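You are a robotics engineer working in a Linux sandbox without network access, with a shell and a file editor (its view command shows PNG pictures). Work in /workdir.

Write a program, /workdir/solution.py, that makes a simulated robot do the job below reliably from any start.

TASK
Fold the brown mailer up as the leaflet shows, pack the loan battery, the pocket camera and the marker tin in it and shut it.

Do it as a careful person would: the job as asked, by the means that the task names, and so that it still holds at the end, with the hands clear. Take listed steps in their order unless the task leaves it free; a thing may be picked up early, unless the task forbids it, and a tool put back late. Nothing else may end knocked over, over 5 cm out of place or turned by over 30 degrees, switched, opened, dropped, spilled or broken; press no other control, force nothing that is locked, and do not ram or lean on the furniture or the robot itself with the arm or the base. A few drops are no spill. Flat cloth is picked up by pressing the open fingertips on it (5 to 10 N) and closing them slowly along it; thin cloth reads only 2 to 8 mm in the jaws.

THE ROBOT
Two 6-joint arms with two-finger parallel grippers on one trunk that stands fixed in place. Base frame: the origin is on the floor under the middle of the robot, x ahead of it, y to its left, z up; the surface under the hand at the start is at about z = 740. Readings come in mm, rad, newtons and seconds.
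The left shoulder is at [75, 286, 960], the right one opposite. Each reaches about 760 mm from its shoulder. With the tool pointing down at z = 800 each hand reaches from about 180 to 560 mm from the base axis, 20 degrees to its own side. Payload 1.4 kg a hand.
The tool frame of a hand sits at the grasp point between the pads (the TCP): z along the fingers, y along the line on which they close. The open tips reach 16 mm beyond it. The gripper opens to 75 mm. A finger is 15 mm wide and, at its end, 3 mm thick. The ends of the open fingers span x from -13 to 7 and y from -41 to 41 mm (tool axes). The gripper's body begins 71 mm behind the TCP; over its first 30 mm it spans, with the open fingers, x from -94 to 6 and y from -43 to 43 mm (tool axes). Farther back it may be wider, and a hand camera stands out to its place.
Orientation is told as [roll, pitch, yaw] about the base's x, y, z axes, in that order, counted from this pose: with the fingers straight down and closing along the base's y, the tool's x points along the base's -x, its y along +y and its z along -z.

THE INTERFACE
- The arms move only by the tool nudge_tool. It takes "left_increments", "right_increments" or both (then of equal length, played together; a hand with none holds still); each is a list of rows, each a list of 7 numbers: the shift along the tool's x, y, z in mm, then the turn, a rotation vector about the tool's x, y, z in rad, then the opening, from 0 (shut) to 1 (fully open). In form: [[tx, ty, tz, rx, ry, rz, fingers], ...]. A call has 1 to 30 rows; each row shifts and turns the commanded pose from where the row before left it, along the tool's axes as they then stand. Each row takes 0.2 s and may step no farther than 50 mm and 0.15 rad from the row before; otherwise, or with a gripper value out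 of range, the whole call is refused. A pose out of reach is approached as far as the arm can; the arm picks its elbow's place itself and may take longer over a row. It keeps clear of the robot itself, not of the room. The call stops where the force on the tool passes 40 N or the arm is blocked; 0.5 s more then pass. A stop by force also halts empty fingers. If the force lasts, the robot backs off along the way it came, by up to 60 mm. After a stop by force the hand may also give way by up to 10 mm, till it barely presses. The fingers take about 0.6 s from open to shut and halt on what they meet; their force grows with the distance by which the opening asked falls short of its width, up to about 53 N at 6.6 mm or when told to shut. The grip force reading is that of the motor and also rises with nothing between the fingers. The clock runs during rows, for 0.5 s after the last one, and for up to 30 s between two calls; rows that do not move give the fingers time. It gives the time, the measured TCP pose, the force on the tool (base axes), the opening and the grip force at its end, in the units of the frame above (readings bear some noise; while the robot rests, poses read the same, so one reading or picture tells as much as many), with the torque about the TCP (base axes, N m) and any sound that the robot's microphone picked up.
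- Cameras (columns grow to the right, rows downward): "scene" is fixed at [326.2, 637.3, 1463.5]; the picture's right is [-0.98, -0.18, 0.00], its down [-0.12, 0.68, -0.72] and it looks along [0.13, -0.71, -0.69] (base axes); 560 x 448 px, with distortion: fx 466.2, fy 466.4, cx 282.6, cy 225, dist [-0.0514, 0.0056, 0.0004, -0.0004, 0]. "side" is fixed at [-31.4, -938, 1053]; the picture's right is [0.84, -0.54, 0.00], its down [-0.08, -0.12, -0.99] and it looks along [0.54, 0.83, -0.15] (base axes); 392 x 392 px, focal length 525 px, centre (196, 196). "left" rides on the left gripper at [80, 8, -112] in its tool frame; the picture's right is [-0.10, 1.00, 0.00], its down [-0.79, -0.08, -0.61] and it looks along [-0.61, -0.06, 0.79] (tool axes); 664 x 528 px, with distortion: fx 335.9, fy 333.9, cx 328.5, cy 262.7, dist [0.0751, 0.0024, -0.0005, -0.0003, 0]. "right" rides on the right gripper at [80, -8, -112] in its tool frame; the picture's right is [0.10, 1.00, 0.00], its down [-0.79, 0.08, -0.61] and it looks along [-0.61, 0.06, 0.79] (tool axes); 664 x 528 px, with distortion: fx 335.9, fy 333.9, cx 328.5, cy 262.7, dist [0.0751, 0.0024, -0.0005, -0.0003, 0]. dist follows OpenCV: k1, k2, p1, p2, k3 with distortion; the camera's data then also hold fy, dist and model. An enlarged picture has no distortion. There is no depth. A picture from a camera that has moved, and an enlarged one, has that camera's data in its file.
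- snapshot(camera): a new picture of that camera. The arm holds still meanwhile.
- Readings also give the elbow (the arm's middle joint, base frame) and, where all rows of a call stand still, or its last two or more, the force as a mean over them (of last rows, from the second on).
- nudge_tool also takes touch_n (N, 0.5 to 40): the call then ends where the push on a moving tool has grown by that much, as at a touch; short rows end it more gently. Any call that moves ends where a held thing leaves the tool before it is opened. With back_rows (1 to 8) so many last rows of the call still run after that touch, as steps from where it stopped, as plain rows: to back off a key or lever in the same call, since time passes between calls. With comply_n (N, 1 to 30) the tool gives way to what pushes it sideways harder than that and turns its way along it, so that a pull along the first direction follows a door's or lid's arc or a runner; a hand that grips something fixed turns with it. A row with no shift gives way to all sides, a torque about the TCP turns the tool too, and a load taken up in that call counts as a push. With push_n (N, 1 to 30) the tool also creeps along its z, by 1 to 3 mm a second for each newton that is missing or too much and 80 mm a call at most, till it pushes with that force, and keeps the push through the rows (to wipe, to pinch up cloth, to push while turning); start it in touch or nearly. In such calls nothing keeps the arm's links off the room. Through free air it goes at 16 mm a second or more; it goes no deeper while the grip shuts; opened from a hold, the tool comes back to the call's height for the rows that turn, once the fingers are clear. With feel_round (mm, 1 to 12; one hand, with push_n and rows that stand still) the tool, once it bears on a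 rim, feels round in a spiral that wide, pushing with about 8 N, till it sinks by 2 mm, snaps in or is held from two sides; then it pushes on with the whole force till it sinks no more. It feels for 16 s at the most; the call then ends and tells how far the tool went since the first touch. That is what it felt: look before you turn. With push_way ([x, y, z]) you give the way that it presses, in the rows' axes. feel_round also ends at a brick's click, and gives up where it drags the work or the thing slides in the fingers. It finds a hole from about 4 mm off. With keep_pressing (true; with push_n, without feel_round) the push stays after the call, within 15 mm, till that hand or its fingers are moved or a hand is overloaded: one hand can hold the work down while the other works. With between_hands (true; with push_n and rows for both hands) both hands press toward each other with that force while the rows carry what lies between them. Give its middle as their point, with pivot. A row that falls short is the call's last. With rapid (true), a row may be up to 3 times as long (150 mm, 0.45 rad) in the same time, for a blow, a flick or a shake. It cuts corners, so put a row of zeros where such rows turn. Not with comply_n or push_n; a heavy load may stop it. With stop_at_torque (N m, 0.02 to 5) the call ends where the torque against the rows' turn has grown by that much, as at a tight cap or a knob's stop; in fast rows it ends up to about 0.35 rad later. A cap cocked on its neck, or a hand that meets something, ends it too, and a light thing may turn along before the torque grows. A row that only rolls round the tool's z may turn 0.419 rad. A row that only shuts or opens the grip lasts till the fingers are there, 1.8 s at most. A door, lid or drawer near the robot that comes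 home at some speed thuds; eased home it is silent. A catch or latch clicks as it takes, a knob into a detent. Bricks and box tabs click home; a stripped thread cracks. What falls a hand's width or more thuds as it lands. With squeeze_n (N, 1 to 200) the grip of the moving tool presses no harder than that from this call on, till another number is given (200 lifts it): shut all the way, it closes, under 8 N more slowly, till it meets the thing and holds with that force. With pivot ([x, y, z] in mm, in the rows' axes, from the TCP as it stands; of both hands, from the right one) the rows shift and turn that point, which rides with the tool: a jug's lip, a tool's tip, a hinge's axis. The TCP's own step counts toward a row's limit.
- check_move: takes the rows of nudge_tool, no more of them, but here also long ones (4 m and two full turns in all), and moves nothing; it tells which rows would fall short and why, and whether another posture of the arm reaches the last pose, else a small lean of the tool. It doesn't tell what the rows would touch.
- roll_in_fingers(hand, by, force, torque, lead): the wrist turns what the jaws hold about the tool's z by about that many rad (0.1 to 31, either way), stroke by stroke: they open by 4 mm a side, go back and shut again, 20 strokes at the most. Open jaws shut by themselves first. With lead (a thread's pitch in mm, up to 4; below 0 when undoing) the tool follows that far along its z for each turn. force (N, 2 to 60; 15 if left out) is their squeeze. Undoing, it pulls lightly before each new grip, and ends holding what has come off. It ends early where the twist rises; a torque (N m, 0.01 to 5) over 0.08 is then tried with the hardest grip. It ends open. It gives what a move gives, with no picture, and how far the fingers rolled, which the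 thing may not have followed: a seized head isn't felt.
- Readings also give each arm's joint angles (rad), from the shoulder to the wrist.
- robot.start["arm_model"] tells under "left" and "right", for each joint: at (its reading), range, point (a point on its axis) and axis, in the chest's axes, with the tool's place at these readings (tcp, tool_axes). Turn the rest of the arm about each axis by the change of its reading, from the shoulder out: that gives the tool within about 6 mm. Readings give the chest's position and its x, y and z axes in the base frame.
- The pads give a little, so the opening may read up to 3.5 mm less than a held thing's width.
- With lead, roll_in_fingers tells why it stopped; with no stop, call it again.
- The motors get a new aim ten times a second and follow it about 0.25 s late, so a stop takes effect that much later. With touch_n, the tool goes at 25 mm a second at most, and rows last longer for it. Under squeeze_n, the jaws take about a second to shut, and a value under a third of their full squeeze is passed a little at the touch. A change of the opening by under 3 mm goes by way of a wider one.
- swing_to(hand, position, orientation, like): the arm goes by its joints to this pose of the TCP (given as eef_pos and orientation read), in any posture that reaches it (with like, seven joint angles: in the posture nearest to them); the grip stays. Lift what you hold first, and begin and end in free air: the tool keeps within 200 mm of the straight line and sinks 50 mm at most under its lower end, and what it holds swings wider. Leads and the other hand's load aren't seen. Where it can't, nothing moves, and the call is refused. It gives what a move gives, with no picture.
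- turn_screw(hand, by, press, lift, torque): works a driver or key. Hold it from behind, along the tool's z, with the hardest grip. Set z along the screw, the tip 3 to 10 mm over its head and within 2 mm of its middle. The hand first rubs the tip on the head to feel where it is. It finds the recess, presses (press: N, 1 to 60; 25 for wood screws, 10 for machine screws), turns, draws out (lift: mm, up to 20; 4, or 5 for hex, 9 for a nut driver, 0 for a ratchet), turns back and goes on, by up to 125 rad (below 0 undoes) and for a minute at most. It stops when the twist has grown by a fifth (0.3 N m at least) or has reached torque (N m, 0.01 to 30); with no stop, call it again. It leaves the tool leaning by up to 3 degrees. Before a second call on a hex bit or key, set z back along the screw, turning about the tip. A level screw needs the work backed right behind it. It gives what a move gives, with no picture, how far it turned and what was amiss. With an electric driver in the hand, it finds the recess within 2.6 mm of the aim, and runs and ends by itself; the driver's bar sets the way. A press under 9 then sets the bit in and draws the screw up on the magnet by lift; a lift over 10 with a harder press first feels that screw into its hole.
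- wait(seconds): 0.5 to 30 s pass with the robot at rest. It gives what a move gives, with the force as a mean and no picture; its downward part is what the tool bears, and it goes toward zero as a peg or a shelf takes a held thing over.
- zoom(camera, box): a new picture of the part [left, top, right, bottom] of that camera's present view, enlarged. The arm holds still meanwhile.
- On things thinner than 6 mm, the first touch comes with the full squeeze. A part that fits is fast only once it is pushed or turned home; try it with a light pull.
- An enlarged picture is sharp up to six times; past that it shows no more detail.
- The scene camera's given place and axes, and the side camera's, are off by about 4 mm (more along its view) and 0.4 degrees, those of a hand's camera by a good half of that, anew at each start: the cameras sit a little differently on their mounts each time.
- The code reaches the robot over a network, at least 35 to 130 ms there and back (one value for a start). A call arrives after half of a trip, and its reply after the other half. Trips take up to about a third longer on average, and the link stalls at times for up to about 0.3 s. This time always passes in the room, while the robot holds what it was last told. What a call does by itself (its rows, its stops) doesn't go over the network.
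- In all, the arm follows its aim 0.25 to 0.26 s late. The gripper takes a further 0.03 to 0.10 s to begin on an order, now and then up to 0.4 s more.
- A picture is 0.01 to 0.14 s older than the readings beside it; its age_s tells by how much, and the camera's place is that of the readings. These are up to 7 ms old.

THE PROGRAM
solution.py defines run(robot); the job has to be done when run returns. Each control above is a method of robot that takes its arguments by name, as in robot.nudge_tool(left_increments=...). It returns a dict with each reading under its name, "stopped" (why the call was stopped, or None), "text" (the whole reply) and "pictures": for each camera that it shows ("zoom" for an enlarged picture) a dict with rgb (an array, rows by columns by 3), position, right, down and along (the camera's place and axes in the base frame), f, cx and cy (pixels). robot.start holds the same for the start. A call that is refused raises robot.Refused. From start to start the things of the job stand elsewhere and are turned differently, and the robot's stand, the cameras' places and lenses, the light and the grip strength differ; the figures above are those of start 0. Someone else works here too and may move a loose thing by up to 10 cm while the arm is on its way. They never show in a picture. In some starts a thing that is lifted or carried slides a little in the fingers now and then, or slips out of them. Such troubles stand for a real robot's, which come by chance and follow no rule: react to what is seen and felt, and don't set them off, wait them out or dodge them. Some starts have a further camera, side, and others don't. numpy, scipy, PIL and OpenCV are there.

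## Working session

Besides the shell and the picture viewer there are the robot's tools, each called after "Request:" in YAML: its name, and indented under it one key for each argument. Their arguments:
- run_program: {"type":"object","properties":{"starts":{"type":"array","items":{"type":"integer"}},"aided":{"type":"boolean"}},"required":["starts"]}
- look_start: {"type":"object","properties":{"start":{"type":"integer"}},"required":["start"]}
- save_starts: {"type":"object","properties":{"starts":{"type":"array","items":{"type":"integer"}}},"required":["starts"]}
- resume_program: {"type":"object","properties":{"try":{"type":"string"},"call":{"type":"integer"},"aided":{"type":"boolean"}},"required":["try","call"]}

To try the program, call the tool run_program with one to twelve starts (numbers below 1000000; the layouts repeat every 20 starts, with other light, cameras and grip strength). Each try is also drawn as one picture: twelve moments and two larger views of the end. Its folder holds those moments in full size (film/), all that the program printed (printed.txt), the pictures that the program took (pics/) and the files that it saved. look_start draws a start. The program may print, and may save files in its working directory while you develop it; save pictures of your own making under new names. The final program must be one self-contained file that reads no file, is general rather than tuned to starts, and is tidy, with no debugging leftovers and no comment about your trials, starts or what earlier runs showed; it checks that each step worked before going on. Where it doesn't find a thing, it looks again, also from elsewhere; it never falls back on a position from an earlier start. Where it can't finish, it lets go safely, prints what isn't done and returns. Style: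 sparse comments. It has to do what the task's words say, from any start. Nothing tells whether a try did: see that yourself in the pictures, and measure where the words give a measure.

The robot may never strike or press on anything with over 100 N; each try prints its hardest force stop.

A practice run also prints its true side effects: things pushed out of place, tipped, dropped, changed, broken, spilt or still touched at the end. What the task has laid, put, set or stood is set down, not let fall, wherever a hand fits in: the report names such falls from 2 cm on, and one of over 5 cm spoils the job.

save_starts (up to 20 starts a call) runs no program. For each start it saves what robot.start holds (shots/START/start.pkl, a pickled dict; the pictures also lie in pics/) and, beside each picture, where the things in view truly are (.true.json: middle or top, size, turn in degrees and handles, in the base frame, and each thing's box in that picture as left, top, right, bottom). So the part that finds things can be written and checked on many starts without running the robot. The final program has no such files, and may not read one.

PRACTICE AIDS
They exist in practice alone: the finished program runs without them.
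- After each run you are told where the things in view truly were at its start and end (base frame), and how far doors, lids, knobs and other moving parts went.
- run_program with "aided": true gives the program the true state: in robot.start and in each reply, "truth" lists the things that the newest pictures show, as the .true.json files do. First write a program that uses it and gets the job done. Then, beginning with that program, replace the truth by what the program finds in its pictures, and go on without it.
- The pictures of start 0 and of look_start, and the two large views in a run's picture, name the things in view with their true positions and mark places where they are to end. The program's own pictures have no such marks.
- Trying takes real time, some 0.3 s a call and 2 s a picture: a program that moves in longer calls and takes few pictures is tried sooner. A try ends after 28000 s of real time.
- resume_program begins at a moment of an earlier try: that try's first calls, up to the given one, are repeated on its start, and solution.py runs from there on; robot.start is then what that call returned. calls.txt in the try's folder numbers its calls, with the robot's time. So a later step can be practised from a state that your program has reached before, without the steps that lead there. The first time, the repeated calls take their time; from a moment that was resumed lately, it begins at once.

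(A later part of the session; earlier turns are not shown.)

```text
   44 MISSED battery right [546.7 332.5]
   44 MISSED camera right [132.9 159.7]
   38 FOUND tin left [-23.2   5.9] 0 0.8 ITEMBAD
   44 FOUND tin right [-3.9 -2.2] 0 0.83 
   47 FOUND tin right [ 0.1 -0.7] 0 1.0 
   49 MISSED camera scene [250.6 410.6]
   51 MISSED camera right [250.1 201.5]
   55 MISSED camera left [278.6 425.2]
   56 settle left False 1.7
   57 settle left False 4.4
   58 settle left False 3.3
FAILED Unfinished the camera was not found     s, first, second = set_up(bench)  File "solution.py", line 1885, in set_up    ~~~~~~^^^^^^^^^^^^^    raise Unfinished('the ' + name + ' was not found')
END t 87.9 calls 64 cpu 4

start 13: the program ran to its end; ended at 314 s after 216 calls; force stops 0; side effects: none; picture: runs/054_start13/film.png
truly, at the start (base frame, mm): brown mailer middle [397.0, 64.0, 741.0], turned 137.0 degrees; loan battery middle [526.0, 234.0, 753.0], turned 5.0 degrees; brown mailer inside top [394.0, 61.0, 742.0], turned 137.0 degrees; pocket camera middle [456.0, -211.0, 754.0], turned 133.0 degrees; marker tin middle [528.0, -125.0, 752.0], turned 75.0 degrees; brown mailer right outer wall middle [307.0, 147.0, 741.0], turned to -0.0 degrees (shut 90.0, open 0.0); brown mailer right wall top middle [286.0, 166.0, 741.0], turned to -0.0 degrees (shut 90.0, open 0.0); brown mailer right back ear middle [261.0, 87.0, 741.0], turned to 0.0 degrees (shut 90.0, open 0.0); brown mailer right inner wall middle [266.0, 185.0, 741.0], turned to 0.0 degrees (shut 90.0, open 0.0); brown mailer right front ear middle [363.0, 198.0, 741.0], turned to -0.0 degrees (shut 90.0, open 0.0); marker block middle [309.0, -545.0, 752.0], turned 82.0 degrees;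 marker block middle [364.0, -445.0, 752.0], turned 96.0 degrees; brown mailer back wall middle [344.0, 7.0, 741.0], turned to -0.0 degrees (shut 90.0, open 0.0); brown mailer front wall middle [449.0, 120.0, 741.0], turned to 0.0 degrees (shut 90.0, open 0.0); brown mailer right lid wing middle [214.0, 23.0, 741.0], turned to 0.0 degrees (shut 90.0, open 0.0); brown mailer lid middle [293.0, -48.0, 741.0], turned to -0.0 degrees (shut 90.0, open 0.0)
truly, at the end (base frame, mm): brown mailer middle [342.0, -7.0, 741.0], turned -92.0 degrees; loan battery middle [526.0, 234.0, 753.0], turned 5.0 degrees; brown mailer inside top [346.0, -7.0, 742.0], turned -92.0 degrees; pocket camera middle [590.0, 113.0, 754.0], turned -108.0 degrees; marker tin middle [630.0, -278.0, 752.0], turned 57.0 degrees; brown mailer right front ear middle [263.0, -120.0, 741.0], turned to 0.1 degrees (shut 90.0, open 0.0); brown mailer left front ear middle [270.0, 111.0, 741.0], turned to 0.3 degrees (shut 90.0, open 0.0); brown mailer right outer wall middle [338.0, -129.0, 741.0], turned to 0.0 degrees (shut 90.0, open 0.0); brown mailer left outer wall middle [346.0, 115.0, 741.0], turned to 0.0 degrees (shut 90.0, open 0.0); brown mailer right wall top middle [337.0, -157.0, 741.0], turned to -0.1 degrees (shut 90.0, open 0.0); brown mailer left wall top middle [347.0, 143.0, 741.0], turned to 0.1 degrees (shut 90.0, open 0.0); brown mailer right inner wall middle [336.0, -185.0, 741.0], turned to 0.1 degrees (shut 90.0, open 0.0); brown mailer left inner wall middle [348.0, 171.0, 741.0], turned to 0.2 degrees (shut 90.0, open 0.0); brown mailer front wall middle [265.0, -4.0, 741.0], turned to 0.1 degrees (shut 90.0, open 0.0); brown mailer left back ear middle [421.0, 106.0, 741.0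], turned to 0.2 degrees (shut 90.0, open 0.0); brown mailer right back ear middle [413.0, -125.0, 741.0], turned to 0.1 degrees (shut 90.0, open 0.0)
truly, parts that move: brown mailer right outer wall turns from 90 (shut) to 0 (open) degrees: -0 at the start, -0.5 to -0 on the way, 0 at the end; brown mailer right wall top turns from 90 (shut) to 0 (open) degrees: -0 at the start, -0.1 to 0.2 on the way, -0.1 at the end; brown mailer right back ear turns from 90 (shut) to 0 (open) degrees: 0 at the start, 0 to 0.2 on the way, 0.1 at the end; brown mailer right inner wall turns from 90 (shut) to 0 (open) degrees: 0 at the start, 0 to 0.2 on the way, 0.1 at the end; brown mailer right front ear turns from 90 (shut) to 0 (open) degrees: -0 at the start, -0 to 0.1 on the way, 0.1 at the end; brown mailer back wall turns from 90 (shut) to 0 (open) degrees: -0 at the start, -0 to -0 on the way, 0 at the end; brown mailer front wall turns from 90 (shut) to 0 (open) degrees: 0 at the start, 0 to 0.1 on the way, 0.1 at the end; brown mailer right lid wing turns from 90 (shut) to 0 (open) degrees: 0 at the start, 0 to 0.1 on the way, 0 at the end
143 hover camera 1.0 [2.1 0.5 1.9]
   146 width camera 35.5
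   SHORT 147 right hand out of reach, approached as far as the arm can: row 13 (row 13: the arm would meet the other arm; short by 13.0 mm and 0.035 rad)
   147 settle right True 136.9
   SHORT 148 right hand out of reach, approached as far as the arm can: row 1 (row 1: the arm would meet the other arm; short by 23.0 mm and 0.052 rad)
   148 settle right True 136.8
   SHORT 149 right hand out of reach, approached as far as the arm can: row 1 (row 1: the arm would meet the other arm; short by 22.0 mm and 0.035 rad)
   149 settle right True 137.0
   SHORT 150 right hand out of reach, approached as far as the arm can: row 1 (row 1: the arm would meet the other arm; short by 23.0 mm and 0.035 rad)
   150 width camera 35.5
   151 put camera [ 73.9 -72.8 -69.5]
   155 MISSED camera scene [343.2 238.6]
   156 settle right True 143.6
   SHORT 157 right hand out of reach, approached as far as the arm can: row 2 (row 2: the arm would meet the other arm; short by 19.0 mm and 0.035 rad)
   157 settle right True 139.7
   SHORT 158 right hand out of reach, approached as far as the arm can: row 1 (row 1: the arm would meet the other arm; short by 23.0 mm and 0.052 rad)
   158 settle right True 139.9
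   SHORT 159 right hand out of reach, approached as far as the arm can: row 1 (row 1: the arm would meet the other arm; short by 23.0 mm and 0.052 rad)
   160 settle right True 81.2
   161 settle right False 2.9
   162 settle right False 1.9
   165 settle left False 2.1
   166 settle left False 1.9
   167 settle left False 1.8
   169 FOUND camera left [ 1.4 -1.1] 1 0.88 
   170 settle left False 3.2
   172 FOUND camera left [-0.2 -1.6] 1 0.84 
   174 FOUND camera left [ 0.4 -1.4] 0 0.87 
   176 hover camera 0.71 [-0.6  0.3 -0.5]
   179 width camera 35.3
   180 settle left False 6.8
   181 settle left False 3.9
   182 settle left False 5.4
   183 width camera 35.3
   184 put camera [5.9 2.5 0.1]
   188 settle left False 10.3
   189 settle left False 6.0
   190 settle left False 3.1
   192 FOUND camera left [-1.4  1.7] -1 1.0 
   193 settle right False 2.2
   195 settle left False 4.8
   208 misfit 16 [0.3 0.5 0.6 0.6 0.6 0.6 0.6 0.7 0.8 0.8 0.9 0.9 1.  1.1 1.2 1.5]
   209 scene [ 0.2 -0.2 -0.4  0.1  0.2 -0. ]
   209 off [9.8 1.3 0.  0.  0.  0.2]
   211 settle left False 3.9
  215 SEE  | moved 0,-0,0 | err 0.1,-0.4,0.1  0.1s t=314 
CK prepared 215 t 313.8
   216 prepared:   | -0,0,-0 tilt 0
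END t 313.8 calls 216 cpu 9

start 15: the program ran to its end; ended at 441 s after 297 calls; force stops 4, the hardest at 42 N; side effects: none; picture: runs/054_start15/film.png
truly, at the start (base frame, mm): brown mailer middle [336.0, 102.0, 741.0], turned 55.0 degrees; loan battery middle [405.0, 378.0, 753.0], turned 66.0 degrees; brown mailer inside top [333.0, 104.0, 742.0], turned 55.0 degrees; pocket camera middle [545.0, -171.0, 754.0], turned 86.0 degrees; marker tin middle [557.0, -96.0, 752.0], turned 100.0 degrees; marker block middle [309.0, -495.0, 752.0], turned 6.0 degrees; brown mailer right outer wall middle [407.0, 201.0, 741.0], turned to -0.0 degrees (shut 90.0, open 0.0); brown mailer right wall top middle [423.0, 224.0, 741.0], turned to -0.0 degrees (shut 90.0, open 0.0); brown mailer right back ear middle [341.0, 240.0, 741.0], turned to 0.0 degrees (shut 90.0, open 0.0); marker block middle [309.0, -395.0, 752.0], turned 82.0 degrees; brown mailer right inner wall middle [439.0, 247.0, 741.0], turned to -0.0 degrees (shut 90.0, open 0.0); brown mailer right front ear middle [464.0, 152.0, 741.0], turned to -0.0 degrees (shut 90.0, open 0.0); marker block middle [309.0, -595.0, 752.0], turned -6.0 degrees; brown mailer back wall middle [273.0, 147.0, 741.0], turned to -0.0 degrees (shut 90.0, open 0.0); brown mailer right lid wing middle [272.0, 278.0, 741.0], turned to 0.0 degrees (shut 90.0, open 0.0); brown mailer front wall middle [398.0, 58.0, 741.0], turned to 0.0 degrees (shut 90.0, open 0.0)
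truly, at the end (base frame, mm): brown mailer middle [347.0, 18.0, 741.0], turned -89.0 degrees; loan battery middle [405.0, 378.0, 753.0], turned 66.0 degrees; brown mailer inside top [351.0, 18.0, 742.0], turned -89.0 degrees; pocket camera middle [545.0, -171.0, 754.0], turned 86.0 degrees; marker tin middle [593.0, -93.0, 752.0], turned 80.0 degrees; brown mailer left front ear middle [270.0, 132.0, 742.0], turned to 1.2 degrees (shut 90.0, open 0.0); brown mailer right front ear middle [273.0, -99.0, 742.0], turned to 0.2 degrees (shut 90.0, open 0.0); brown mailer left outer wall middle [345.0, 140.0, 741.0], turned to 0.0 degrees (shut 90.0, open 0.0); brown mailer right outer wall middle [348.0, -104.0, 741.0], turned to -0.0 degrees (shut 90.0, open 0.0); brown mailer left wall top middle [345.0, 168.0, 741.0], turned to 0.3 degrees (shut 90.0, open 0.0); brown mailer right wall top middle [349.0, -133.0, 741.0], turned to -0.1 degrees (shut 90.0, open 0.0); brown mailer right inner wall middle [349.0, -160.0, 741.0], turned to 0.1 degrees (shut 90.0, open 0.0); brown mailer left inner wall middle [345.0, 196.0, 741.0], turned to 0.4 degrees (shut 90.0, open 0.0); brown mailer front wall middle [270.0, 17.0, 741.0], turned to 1.0 degrees (shut 90.0, open 0.0); brown mailer left back ear middle [421.0, 134.0, 741.0], turned to 0.4 degrees (shut 90.0, open 0.0); brown mailer right back ear middle [423.0, -97.0, 741.0], turned to 0.2 degrees (shut 90.0, open 0.0)
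truly, parts that move: brown mailer right outer wall turns from 90 (shut) to 0 (open) degrees: -0 at the start, -0.1 to 0.1 on the way, -0 at the end; brown mailer right wall top turns from 90 (shut) to 0 (open) degrees: -0 at the start, -0.3 to 0.6 on the way, -0.1 at the end; brown mailer right back ear turns from 90 (shut) to 0 (open) degrees: 0 at the start, 0 to 0.3 on the way, 0.2 at the end; brown mailer right inner wall turns from 90 (shut) to 0 (open) degrees: -0 at the start, -0 to 0.4 on the way, 0.1 at the end; brown mailer right front ear turns from 90 (shut) to 0 (open) degrees: -0 at the start, -0 to 0.2 on the way, 0.2 at the end; brown mailer back wall turns from 90 (shut) to 0 (open) degrees: -0 at the start, -0.1 to 0.6 on the way, -0 at the end; brown mailer right lid wing turns from 90 (shut) to 0 (open) degrees: 0 at the start, 0 to 0.2 on the way, 0.2 at the end; brown mailer front wall turns from 90 (shut) to 0 (open) degrees: 0 at the start, 0 to 1 on the way, 1 at the end
   SHORT 195 left hand out of reach, approached as far as the arm can: row 2 (row 2: joint 4 at its end (1 is at the shoulder); short by 36.0 mm and 0.07 rad)
   195 settle left True 512.8
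   196 settle left False 13.5
   197 settle left False 12.4
   202 drag (array([ 50. , 222. ,   1.6]), array([178. ,   0. ,   1.6])) 0.9500000000000001 [array([ -2. , -15.9,   1.2]), array([ 1.4, -0.4,  0.1])]
   204 settle right False 6.5
   205 settle right False 3.1
   206 settle right False 4.8
   208 settle left False 5.7
   209 settle left False 3.4
   210 settle left False 5.9
  214 SEE  | moved 38,-10,10 | err 0.4,1.1,0.4  0.1s t=334 
   215 settle right False 12.6
   216 settle right False 1.9
   217 settle right False 1.8
   219 FOUND tin right [ 2.5 -4.2] 0 1.0 
   220 settle right False 4.1
   221 settle right False 4.0
   222 settle right False 3.1
   224 hover tin 1.0 [-1.3 -1.4  0. ]
   227 width tin 44.3
   228 settle right False 2.1
   229 settle right False 3.3
   230 settle right False 3.0
   231 width tin 44.3
   232 put tin [ 5.1 -0.9 -0.2]
   236 settle right False 4.3
   237 settle right False 2.8
   238 settle right False 2.5
   240 FOUND tin right [ 2.6 -2.4] 0 1.0 
   241 settle right False 5.2
   242 settle right False 2.1
   243 settle right False 1.6
   245 settle left False 11.2
   246 settle left False 11.0
   247 settle left False 9.4
   251 drag (array([-105. ,  165. ,    1.6]), array([178. ,   0. ,   1.6])) 1.0 [array([  2. , -20. ,  -0.3]), array([-0.9, -7.6, -0. ])]
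   253 settle right False 6.6
   254 settle right False 3.5
   255 settle right False 1.5
   257 settle left False 5.9
   258 settle left False 4.4
   259 settle left False 6.3
  263 SEE  | moved 13,2,-0 | err -0.3,-0.2,0.6  0.1s t=395 
   264 settle right False 6.4
   265 settle right False 2.6
   267 settle left False 13.0
   268 settle left False 10.3
   269 settle left False 10.1
   271 settle right False 1.7
   273 settle left False 11.3
   274 settle left False 10.8
   275 settle left False 10.1
   284 misfit 13 [0.4 0.5 0.6 0.7 0.7 0.7 0.8 0.8 0.8 0.9 0.9 0.9 1.1]
   285 scene [-4.1 -0.6  4.5 -0.6  0.3 -0.1]
   285 off [-7.3 -0.4  0.   0.   0.  -0.7]
   286 settle right False 4.9
   287 settle right False 1.9
   288 settle right False 1.7
   290 settle left False 3.7
   291 settle left False 4.6
   292 settle left False 4.5
  296 SEE  | moved 0,0,0 | err -0.3,-0.7,0.1  0.1s t=441 
CK prepared 296 t 441.0
   297 prepared:   | 0,1,-0 tilt 0
END t 441.0 calls 297 cpu 8

start 18: the program ran to its end; ended at 244 s after 175 calls; force stops 0; side effects: none; picture: runs/054_start18/film.png
truly, at the start (base frame, mm): brown mailer middle [419.0, 41.0, 741.0], turned -118.0 degrees; loan battery middle [584.0, 137.0, 753.0], turned -79.0 degrees; brown mailer inside top [423.0, 39.0, 742.0], turned -118.0 degrees; pocket camera middle [566.0, -274.0, 754.0], turned -150.0 degrees; marker tin middle [361.0, -289.0, 752.0], turned -14.0 degrees; brown mailer front wall middle [351.0, 77.0, 741.0], turned to 0.0 degrees (shut 90.0, open 0.0); brown mailer right inner wall middle [336.0, -116.0, 741.0], turned to 0.0 degrees (shut 90.0, open 0.0); brown mailer left front ear middle [407.0, 178.0, 741.0], turned to -0.0 degrees (shut 90.0, open 0.0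); brown mailer right wall top middle [349.0, -92.0, 741.0], turned to -0.0 degrees (shut 90.0, open 0.0); brown mailer right front ear middle [298.0, -25.0, 741.0], turned to -0.0 degrees (shut 90.0, open 0.0); brown mailer right outer wall middle [362.0, -67.0, 741.0], turned to -0.0 degrees (shut 90.0, open 0.0); brown mailer right back ear middle [432.0, -96.0, 741.0], turned to 0.0 degrees (shut 90.0, open 0.0); brown mailer left outer wall middle [476.0, 149.0, 741.0], turned to -0.0 degrees (shut 90.0, open 0.0); brown mailer left wall top middle [490.0, 174.0, 741.0], turned to 0.0 degrees (shut 90.0, open 0.0); brown mailer right lid wing middle [506.0, -125.0, 741.0], turned to 0.0 degrees (shut 90.0, open 0.0); brown mailer left inner wall middle [503.0, 198.0, 741.0], turned to 0.0 degrees (shut 90.0, open 0.0)
truly, at the end (base frame, mm): brown mailer middle [394.0, -19.0, 741.0], turned -92.0 degrees; loan battery middle [622.0, 142.0, 753.0], turned -16.0 degrees; brown mailer inside top [398.0, -19.0, 742.0], turned -92.0 degrees; pocket camera middle [482.0, -347.0, 754.0], turned -126.0 degrees; marker tin middle [361.0, -289.0, 752.0], turned -14.0 degrees; brown mailer left front ear middle [323.0, 99.0, 741.0], turned to 0.0 degrees (shut 90.0, open 0.0); brown mailer right front ear middle [315.0, -131.0, 742.0], turned to 1.2 degrees (shut 90.0, open 0.0); brown mailer left outer wall middle [399.0, 103.0, 741.0], turned to -0.0 degrees (shut 90.0, open 0.0); brown mailer right outer wall middle [390.0, -141.0, 741.0], turned to -0.0 degrees (shut 90.0, open 0.0); brown mailer left wall top middle [400.0, 132.0, 741.0], turned to -0.1 degrees (shut 90.0, open 0.0); brown mailer right wall top middle [389.0, -169.0, 741.0], turned to -0.1 degrees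 (shut 90.0, open 0.0); brown mailer left inner wall middle [401.0, 159.0, 741.0], turned to 0.1 degrees (shut 90.0, open 0.0); brown mailer right inner wall middle [388.0, -197.0, 741.0], turned to 0.1 degrees (shut 90.0, open 0.0); brown mailer front wall middle [318.0, -16.0, 741.0], turned to 1.0 degrees (shut 90.0, open 0.0); brown mailer left back ear middle [474.0, 94.0, 741.0], turned to 0.1 degrees (shut 90.0, open 0.0); brown mailer right back ear middle [466.0, -137.0, 741.0], turned to 0.9 degrees (shut 90.0, open 0.0)
truly, parts that move: brown mailer front wall turns from 90 (shut) to 0 (open) degrees: 0 at the start, 0 to 1 on the way, 1 at the end; brown mailer right inner wall turns from 90 (shut) to 0 (open) degrees: 0 at the start, 0 to 0.4 on the way, 0.1 at the end; brown mailer left front ear turns from 90 (shut) to 0 (open) degrees: -0 at the start, -0 to -0 on the way, 0 at the end; brown mailer right wall top turns from 90 (shut) to 0 (open) degrees: -0 at the start, -0.4 to -0 on the way, -0.1 at the end; brown mailer right front ear turns from 90 (shut) to 0 (open) degrees: -0 at the start, -0 to 1.2 on the way, 1.2 at the end; brown mailer right outer wall turns from 90 (shut) to 0 (open) degrees: -0 at the start, -0.1 to -0 on the way, -0 at the end; brown mailer right back ear turns from 90 (shut) to 0 (open) degrees: 0 at the start, 0 to 0.9 on the way, 0.9 at the end; brown mailer left outer wall turns from 90 (shut) to 0 (open) degrees: -0 at the start, -0 to -0 on the way, -0 at the end
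over battery 0.96 [-0.5  1.9  0. ]
   58 width battery 39.7
   59 settle left False 5.2
   60 settle left False 5.4
   61 settle left False 6.9
   62 width battery 39.7
   63 put battery [ 2.7  2.5 -2.6]
   67 settle left False 4.8
   68 settle left False 4.3
   69 settle left False 4.1
   71 FOUND battery left [-0.2 -1.7] -1 0.97 
   72 settle right False 3.5
   74 settle left False 4.2
   75 settle left False 1.7
   79 drag (array([-178. ,    0. ,    1.6]), array([178. ,   0. ,   1.6])) 1.0 [array([0. , 0.1, 1.8]), array([-5.4,  0.6,  0.4])]
   81 settle right False 6.5
   82 settle right False 2.5
   83 settle right False 2.4
   85 settle left False 3.4
   86 settle left False 3.4
   87 settle left False 3.3
  91 SEE  | moved -18,6,-7 | err -0.8,-1.1,-0.0  0.1s t=124 
   93 settle left False 3.1
   97 drag (array([-178. ,    0. ,    1.6]), array([178. ,   0. ,   1.6])) 1.0 [array([-0.3, -0.3,  1.4]), array([0.1, 0.2, 0.4])]
   99 settle right False 1.9
   100 settle right False 1.7
   101 settle right False 2.5
   103 settle left False 4.8
   104 settle left False 2.9
   105 settle left False 2.5
  109 SEE  | moved -5,5,-2 | err -0.1,-1.1,-0.6  0.1s t=149 
   111 settle left False 3.7
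   112 settle left False 1.7
   116 drag (array([-178. ,    0. ,    1.6]), array([178. ,   0. ,   1.6])) 1.0 [array([-0.6,  2.1,  1.4]), array([-1.5, -1.5,  0.7])]
   118 settle right False 3.2
   119 settle right False 1.6
   121 settle left False 1.7
  125 SEE  | moved -3,4,-1 | err -0.6,-0.8,-0.4  0.1s t=172 
   126 settle right False 5.0
   128 FOUND camera right [-3.6  2.3] -2 0.94 
   129 settle right False 4.0
   130 settle right False 1.6
   132 hover camera 0.94 [1.  1.4 1.9]
   135 width camera 35.7
   136 width camera 35.7
   137 put camera [ 2.3 -1.2 -0. ]
   141 settle right False 2.8
   143 FOUND camera right [-0.9  4.4] 1 1.0 
   144 settle right False 4.8
   145 settle right False 1.9
   146 settle right False 2.5
   148 settle left False 3.2
   150 settle right False 1.9
   162 misfit 16 [0.2 0.5 0.5 0.5 0.6 0.6 0.6 0.6 0.6 0.7 0.8 0.8 0.8 0.9 1.  1.1]
   163 scene [-1.4 -0.5  2.2 -0.4  0.5  0.4]
   163 off [-3.8  0.9  0.   0.   0.  -0.3]
   164 settle right False 3.2
   165 settle right False 4.5
   166 settle right False 2.3
   168 settle left False 5.4
   169 settle left False 4.6
   170 settle left False 4.7
  174 SEE  | moved -0,0,0 | err -0.9,-0.3,0.2  0.1s t=244 
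CK prepared 174 t 244.0
   175 prepared:   | 1,0,-0 tilt 0
END t 244.0 calls 175 cpu 6

start 19: the program ran to its end; ended at 274 s after 201 calls; force stops 0; side effects: none; picture: runs/054_start19/film.png
truly, at the start (base frame, mm): brown mailer middle [437.0, -93.0, 741.0], turned -104.0 degrees; loan battery middle [486.0, 183.0, 753.0], turned 45.0 degrees; brown mailer inside top [441.0, -93.0, 742.0], turned -104.0 degrees; pocket camera middle [585.0, -303.0, 754.0], turned 32.0 degrees; marker tin middle [399.0, -323.0, 752.0], turned 24.0 degrees; brown mailer left front ear middle [391.0, 38.0, 741.0], turned to -0.0 degrees (shut 90.0, open 0.0); brown mailer right front ear middle [336.0, -187.0, 741.0], turned to -0.0 degrees (shut 90.0, open 0.0); brown mailer right inner wall middle [395.0, -265.0, 741.0], turned to 0.0 degrees (shut 90.0, open 0.0); brown mailer front wall middle [363.0, -74.0, 741.0], turned to 0.0 degrees (shut 90.0, open 0.0); brown mailer right wall top middle [401.0, -238.0, 741.0], turned to 0.0 degrees (shut 90.0, open 0.0); brown mailer right outer wall middle [408.0, -211.0, 741.0], turned to -0.0 degrees (shut 90.0, open 0.0); brown mailer left outer wall middle [466.0, 26.0, 741.0], turned to -0.0 degrees (shut 90.0, open 0.0); brown mailer left wall top middle [473.0, 53.0, 741.0], turned to -0.0 degrees (shut 90.0, open 0.0); brown mailer left inner wall middle [480.0, 80.0, 741.0], turned to -0.0 degrees (shut 90.0, open 0.0); brown mailer right back ear middle [483.0, -223.0, 741.0], turned to 0.0 degrees (shut 90.0, open 0.0); brown mailer left back ear middle [538.0, 2.0, 741.0], turned to 0.0 degrees (shut 90.0, open 0.0)
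truly, at the end (base frame, mm): brown mailer middle [434.0, -15.0, 741.0], turned -90.0 degrees; loan battery middle [635.0, 183.0, 753.0], turned -11.0 degrees; brown mailer inside top [438.0, -15.0, 742.0], turned -90.0 degrees; pocket camera middle [595.0, -355.0, 754.0], turned 84.0 degrees; marker tin middle [496.0, -325.0, 752.0], turned 20.0 degrees; brown mailer right front ear middle [358.0, -130.0, 741.0], turned to 0.1 degrees (shut 90.0, open 0.0); brown mailer left front ear middle [360.0, 101.0, 741.0], turned to 0.0 degrees (shut 90.0, open 0.0); brown mailer right outer wall middle [434.0, -137.0, 741.0], turned to -0.0 degrees (shut 90.0, open 0.0); brown mailer right wall top middle [433.0, -165.0, 741.0], turned to -0.2 degrees (shut 90.0, open 0.0); brown mailer left outer wall middle [435.0, 107.0, 741.0], turned to -0.0 degrees (shut 90.0, open 0.0); brown mailer left wall top middle [436.0, 135.0, 741.0], turned to -0.1 degrees (shut 90.0, open 0.0); brown mailer right inner wall middle [433.0, -193.0, 741.0], turned to 0.2 degrees (shut 90.0, open 0.0); brown mailer left inner wall middle [436.0, 163.0, 741.0], turned to 0.1 degrees (shut 90.0, open 0.0); brown mailer front wall middle [358.0, -14.0, 741.0], turned to 0.2 degrees (shut 90.0, open 0.0); brown mailer right back ear middle [509.0, -131.0, 741.0], turned to 0.0 degrees (shut 90.0, open 0.0); brown mailer left back ear middle [511.0, 100.0, 741.0], turned to 0.1 degrees (shut 90.0, open 0.0)
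truly, parts that move: brown mailer left front ear turns from 90 (shut) to 0 (open) degrees: -0 at the start, -0 to -0 on the way, 0 at the end; brown mailer right front ear turns from 90 (shut) to 0 (open) degrees: -0 at the start, -0 to 0.1 on the way, 0.1 at the end; brown mailer right inner wall turns from 90 (shut) to 0 (open) degrees: 0 at the start, 0 to 0.2 on the way, 0.2 at the end; brown mailer front wall turns from 90 (shut) to 0 (open) degrees: 0 at the start, 0 to 0.2 on the way, 0.2 at the end; brown mailer right wall top turns from 90 (shut) to 0 (open) degrees: 0 at the start, -0.2 to 0 on the way, -0.2 at the end; brown mailer right outer wall turns from 90 (shut) to 0 (open) degrees: -0 at the start, -0 to -0 on the way, -0 at the end; brown mailer left outer wall turns from 90 (shut) to 0 (open) degrees: -0 at the start, -0 to -0 on the way, -0 at the end; brown mailer left wall top turns from 90 (shut) to 0 (open) degrees: -0 at the start, -0.1 to -0 on the way, -0.1 at the end
tle left False 2.9
   75 settle left False 1.5
   77 MISSED battery left [342.  154.5]
   78 settle right False 1.9
   81 settle right False 5.0
   82 settle right False 2.0
   85 settle left False 3.4
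   86 settle left False 1.6
   88 MISSED battery left [420.8 273.6]
   89 settle left False 4.0
   91 FOUND battery left [-0.8  2.3] -1 0.7 
   92 settle right False 1.6
   94 settle left False 1.5
   98 drag (array([-178. ,    0. ,    1.6]), array([115. ,  75. ,   1.6])) 1.0 [array([-4. ,  6.3, -1.1]), array([4.7, 6.5, 2.5])]
   100 settle right False 2.1
   102 settle left False 2.3
   103 settle left False 2.8
   104 settle left False 2.0
  108 SEE  | moved 5,11,-2 | err -1.0,-1.4,0.2  0.1s t=144 
   109 settle right False 2.2
   111 settle left False 1.8
   112 settle left False 2.1
   113 settle left False 1.7
   117 drag (array([-178. ,    0. ,    1.6]), array([178. ,   0. ,   1.6])) 1.0 [array([-2.4, -4.3, -1.2]), array([-1.4,  0.6,  2.4])]
   119 settle right False 2.4
   120 settle right False 1.6
   121 settle right False 1.9
   123 settle left False 1.7
   124 settle left False 2.3
   125 settle left False 3.6
  129 SEE  | moved 4,7,-0 | err -0.2,-0.2,-0.3  0.1s t=172 
   130 settle right False 2.8
   131 settle right False 3.2
   132 settle right False 3.0
   134 FOUND camera right [3.1 2.7] 1 1.0 
   135 settle right False 6.3
   137 hover camera 1.0 [ 3.3 -3.3 -1.4]
   140 width camera 35.5
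   141 settle right False 5.9
   142 width camera 35.4
   143 put camera [ 2.5  0.7 -1.3]
   147 settle right False 6.5
   148 settle right False 5.4
   149 settle right False 2.8
   151 FOUND camera right [ 5.4 -1.1] 0 1.0 
   152 settle right False 2.4
   155 settle right False 1.6
   156 settle right False 1.8
   158 FOUND tin right [ 0.7 -0.9] 0 1.0 
   160 hover tin 0.92 [ 0.7 -1.1  0. ]
   163 width tin 44.5
   164 width tin 44.5
   165 put tin [ 4.2 -0.4  0.1]
   170 FOUND tin right [ 1.3 -1.6] 0 1.0 
   171 settle right False 4.0
   172 settle right False 1.7
   174 settle left False 1.9
   189 misfit 18 [0.3 0.4 0.5 0.5 0.5 0.5 0.5 0.6 0.6 0.6 0.6 0.7 0.7 0.8 0.8 0.8 0.9 1.3]
   190 scene [ 0.5  0.2 -0.7 -0.   0.4  0.1]
   190 off [ 5.8  1.9  0.   0.   0.  -0.3]
   191 settle right False 2.9
   192 settle right False 3.8
   194 settle left False 6.0
   195 settle left False 3.0
   196 settle left False 2.1
  200 SEE  | moved 0,0,0 | err 0.6,0.3,-0.0  0.1s t=274 
CK prepared 200 t 273.8
   201 prepared:   | -1,-0,0 tilt 0
END t 273.8 calls 201 cpu 7
```

```bash
cd /workdir/dev; grep -n "def settle" -A22 old/d_rig.py | head -60; for s in 5 9 15; do grep -n -B3 -A3 "While trying\|SHORT" ../runs/054_start$s/printed.txt | grep -v "settle . *False" | cut -c1-220 | head -24; echo; done
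```

```text
109:    def settle(self, hand):
110-        """In free air: if the arm is not where it was sent, takes up the command anew from where it is."""
111-        arm = self[hand]
112-        for _ in range(3):
113-            goal = arm.target
114-            distance, angle = gap(shifted(goal, 0), arm.pose)
115-            if not arm.lost and distance < 2.5 and angle < 0.02:
116-                return
117-            print('settle', hand, arm.lost, np.degrees(arm.aim - arm.q).round(2).tolist(), (arm.lead / arm.slack))
118-            arm.command, arm.aim, arm.lost = forward(hand, arm.q + arm.lead + arm.trim), arm.q, False
119-            self.move(hand, goal)
120-
121-    def line(self, hand, *stops, step=25, turn=0.11):
122-        """Straight legs through the stops. A stop is a pose, an opening, a push, or a tuple of those."""
123-        arm = self[hand]
124-        now, path = [arm.grip, arm.push, arm.target], []
125-        for stop in stops:
126-            new = list(now)
127-            for part in stop if isinstance(stop, tuple) else (stop,):
128-                new[np.ndim(part)] = part
129-            distance, angle = gap(now[2], new[2])
130-            n = int(np.ceil(max(distance / step, angle / turn, abs(new[0] - now[0]) * 3, np.linalg.norm(new[1] - now[1]) / 4, 0.5)))
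131-            path += [(blend(now[2], new[2], t), now[0] + (new[0] - now[0]) * t, now[1] + (new[1] - now[1]) * t)
44-   104 settle left False 1.5
45-  108 SEE  | moved 9,-115,-52 | err -81.3,52.1,52.5  0.1s t=160 TRACKBAD
46-   109 settle right False 3.7
47:While trying to slide the mailer: stopped in row 28 (right hand): the force on the tool passed its limit at 40 N (the readings are from after the stop); the commanded pose is now the measured one
48-   117 settle right True 6.4
49-   118 settle right False 2.9
50-   119 settle right False 2.3
51:   SHORT 121 right hand out of reach, approached as far as the arm can: row 7 (row 7: the arm would meet the other arm; short by 18.0 mm and 0.07 rad)
52-   121 settle right True 194.2
53:   SHORT 122 right hand out of reach, approached as far as the arm can: row 1 (row 1: the arm would meet the other arm; short by 19.0 mm and 0.07 rad)
54-   122 settle right True 191.6
55:   SHORT 123 right hand out of reach, approached as far as the arm can: row 1 (row 1: the arm would meet the other arm; short by 24.0 mm and 0.087 rad)
56-   123 settle right True 191.5
57:   SHORT 124 right hand out of reach, approached as far as the arm can: row 1 (row 1: the arm would meet the other arm; short by 25.0 mm and 0.087 rad)
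58:   SHORT 125 left hand out of reach, approached as far as the arm can: row 2 (row 2: the arm would meet the other arm; short by 11.0 mm and 0.0 rad)
59-   125 settle left True 36.8
60:   SHORT 126 left hand out of reach, approached as far as the arm can: row 1 (row 1: the arm would meet the other arm; short by 18.0 mm and 0.017 rad)
61-   126 settle left True 36.9
62:   SHORT 127 left hand out of reach, approached as far as the arm can: row 1 (row 1: the arm would meet the other arm; short by 18.0 mm and 0.017 rad)
63-   127 settle left True 36.8
64:   SHORT 128 left hand out of reach, approached as far as the arm can: row 1 (row 1: the arm would meet the other arm; short by 19.0 mm and 0.017 rad)
65:   SHORT 129 left hand out of reach, approached as far as the arm can: row 1 (row 1: the arm would meet the other arm; short by 3.0 mm and 0.07 rad)
66-   129 settle left True 131.9
67:   SHORT 130 left hand out of reach, approached as far as the arm can: row 13 (row 13: the arm would meet the other arm; short by 6.0 mm and 0.105 rad)

11-   47 settle right False 1.6
12-   49 settle left False 3.9
13-   50 settle left False 2.0
14:While trying to slide the mailer: stopped in row 29 (right hand): the force on the tool passed its limit at 40 N (the readings are from after the stop); the commanded pose is now the measured one
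15-   57 settle right True 2.2
16:   SHORT 59 right hand out of reach, approached as far as the arm can: row 10 (row 10: the arm would meet the other arm; short by 7.0 mm and 0.052 rad)
17-   59 settle right True 105.6
18:   SHORT 60 right hand out of reach, approached as far as the arm can: row 1 (row 1: the arm would meet the other arm; short by 16.0 mm and 0.105 rad)
19-   60 settle right True 106.0
20:   SHORT 61 right hand out of reach, approached as far as the arm can: row 1 (row 1: the arm would meet the other arm; short by 15.0 mm and 0.105 rad)
21-   61 settle right True 106.0
22:   SHORT 62 right hand out of reach, approached as far as the arm can: row 1 (row 1: the arm would meet the other arm; short by 15.0 mm and 0.105 rad)
23:   SHORT 63 left hand out of reach, approached as far as the arm can: row 2 (row 2: the arm would meet the other arm; short by 19.0 mm and 0.0 rad)
24-   63 settle left True 41.7
25:   SHORT 64 left hand out of reach, approached as far as the arm can: row 1 (row 1: the arm would meet the other arm; short by 21.0 mm and 0.017 rad)
26-   64 settle left True 41.7
27:   SHORT 65 left hand out of reach, approached as far as the arm can: row 1 (row 1: the arm would meet the other arm; short by 21.0 mm and 0.017 rad)
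28-   65 settle left True 41.7
29:   SHORT 66 left hand out of reach, approached as far as the arm can: row 1 (row 1: the arm would meet the other arm; short by 21.0 mm and 0.017 rad)
30:   SHORT 67 left hand out of reach, approached as far as the arm can: row 1 (row 1: the arm would meet the other arm; short by 5.0 mm and 0.14 rad)
31-   67 settle left True 121.6
32:   SHORT 68 left hand out of reach, approached as far as the arm can: row 1 (row 1: the arm would meet the other arm; short by 4.0 mm and 0.105 rad)
33-   68 settle left True 121.6
34:   SHORT 69 left hand out of reach, approached as far as the arm can: row 1 (row 1: the arm would meet the other arm; short by 4.0 mm and 0.105 rad)

13-   45 settle right False 3.8
14-   46 settle right False 1.9
15-   48 settle left False 4.1
16:   SHORT 52 right hand out of reach, approached as far as the arm can: row 17 (row 17: the arm would meet the robot's body; short by 5.0 mm and 0.017 rad)
17-   52 drag (array([115. ,  75. ,   1.6]), array([-60. , -77. ,   1.6])) 0.4 [array([-6.4, 21.6,  0.8]), array([20.2, -5.7, -0. ])]
18-   54 settle right True 20.8
19-   56 settle right False 122.2
20-   57 settle right False 122.0
21-   58 settle right False 122.9
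22:   SHORT 60 left hand out of reach, approached as far as the arm can: row 10 (row 10: the arm would meet the other arm; short by 8.0 mm and 0.035 rad)
23-   60 settle left True 92.5
24:   SHORT 61 left hand out of reach, approached as far as the arm can: row 1 (row 1: the arm would meet the other arm; short by 23.0 mm and 0.07 rad)
25-   61 settle left True 92.5
26-   62 settle left False 4.6
27-  66 SEE  | moved 8,12,21 | err 1.8,-11.3,-9.9  0.1s t=94 TRACKBAD
28-   67 settle right False 4.1
29-   69 settle left False 7.8
30:While trying to slide the mailer: stopped in row 23 (left hand): the force on the tool passed its limit at 41 N (the readings are from after the stop); the commanded pose is now the measured one
31-   76 settle right True 4.8
32-   77 settle right False 2.0
33-   78 settle right False 2.9
--
36-   82 settle right False 132.6
37-   84 settle left True 7.1
```

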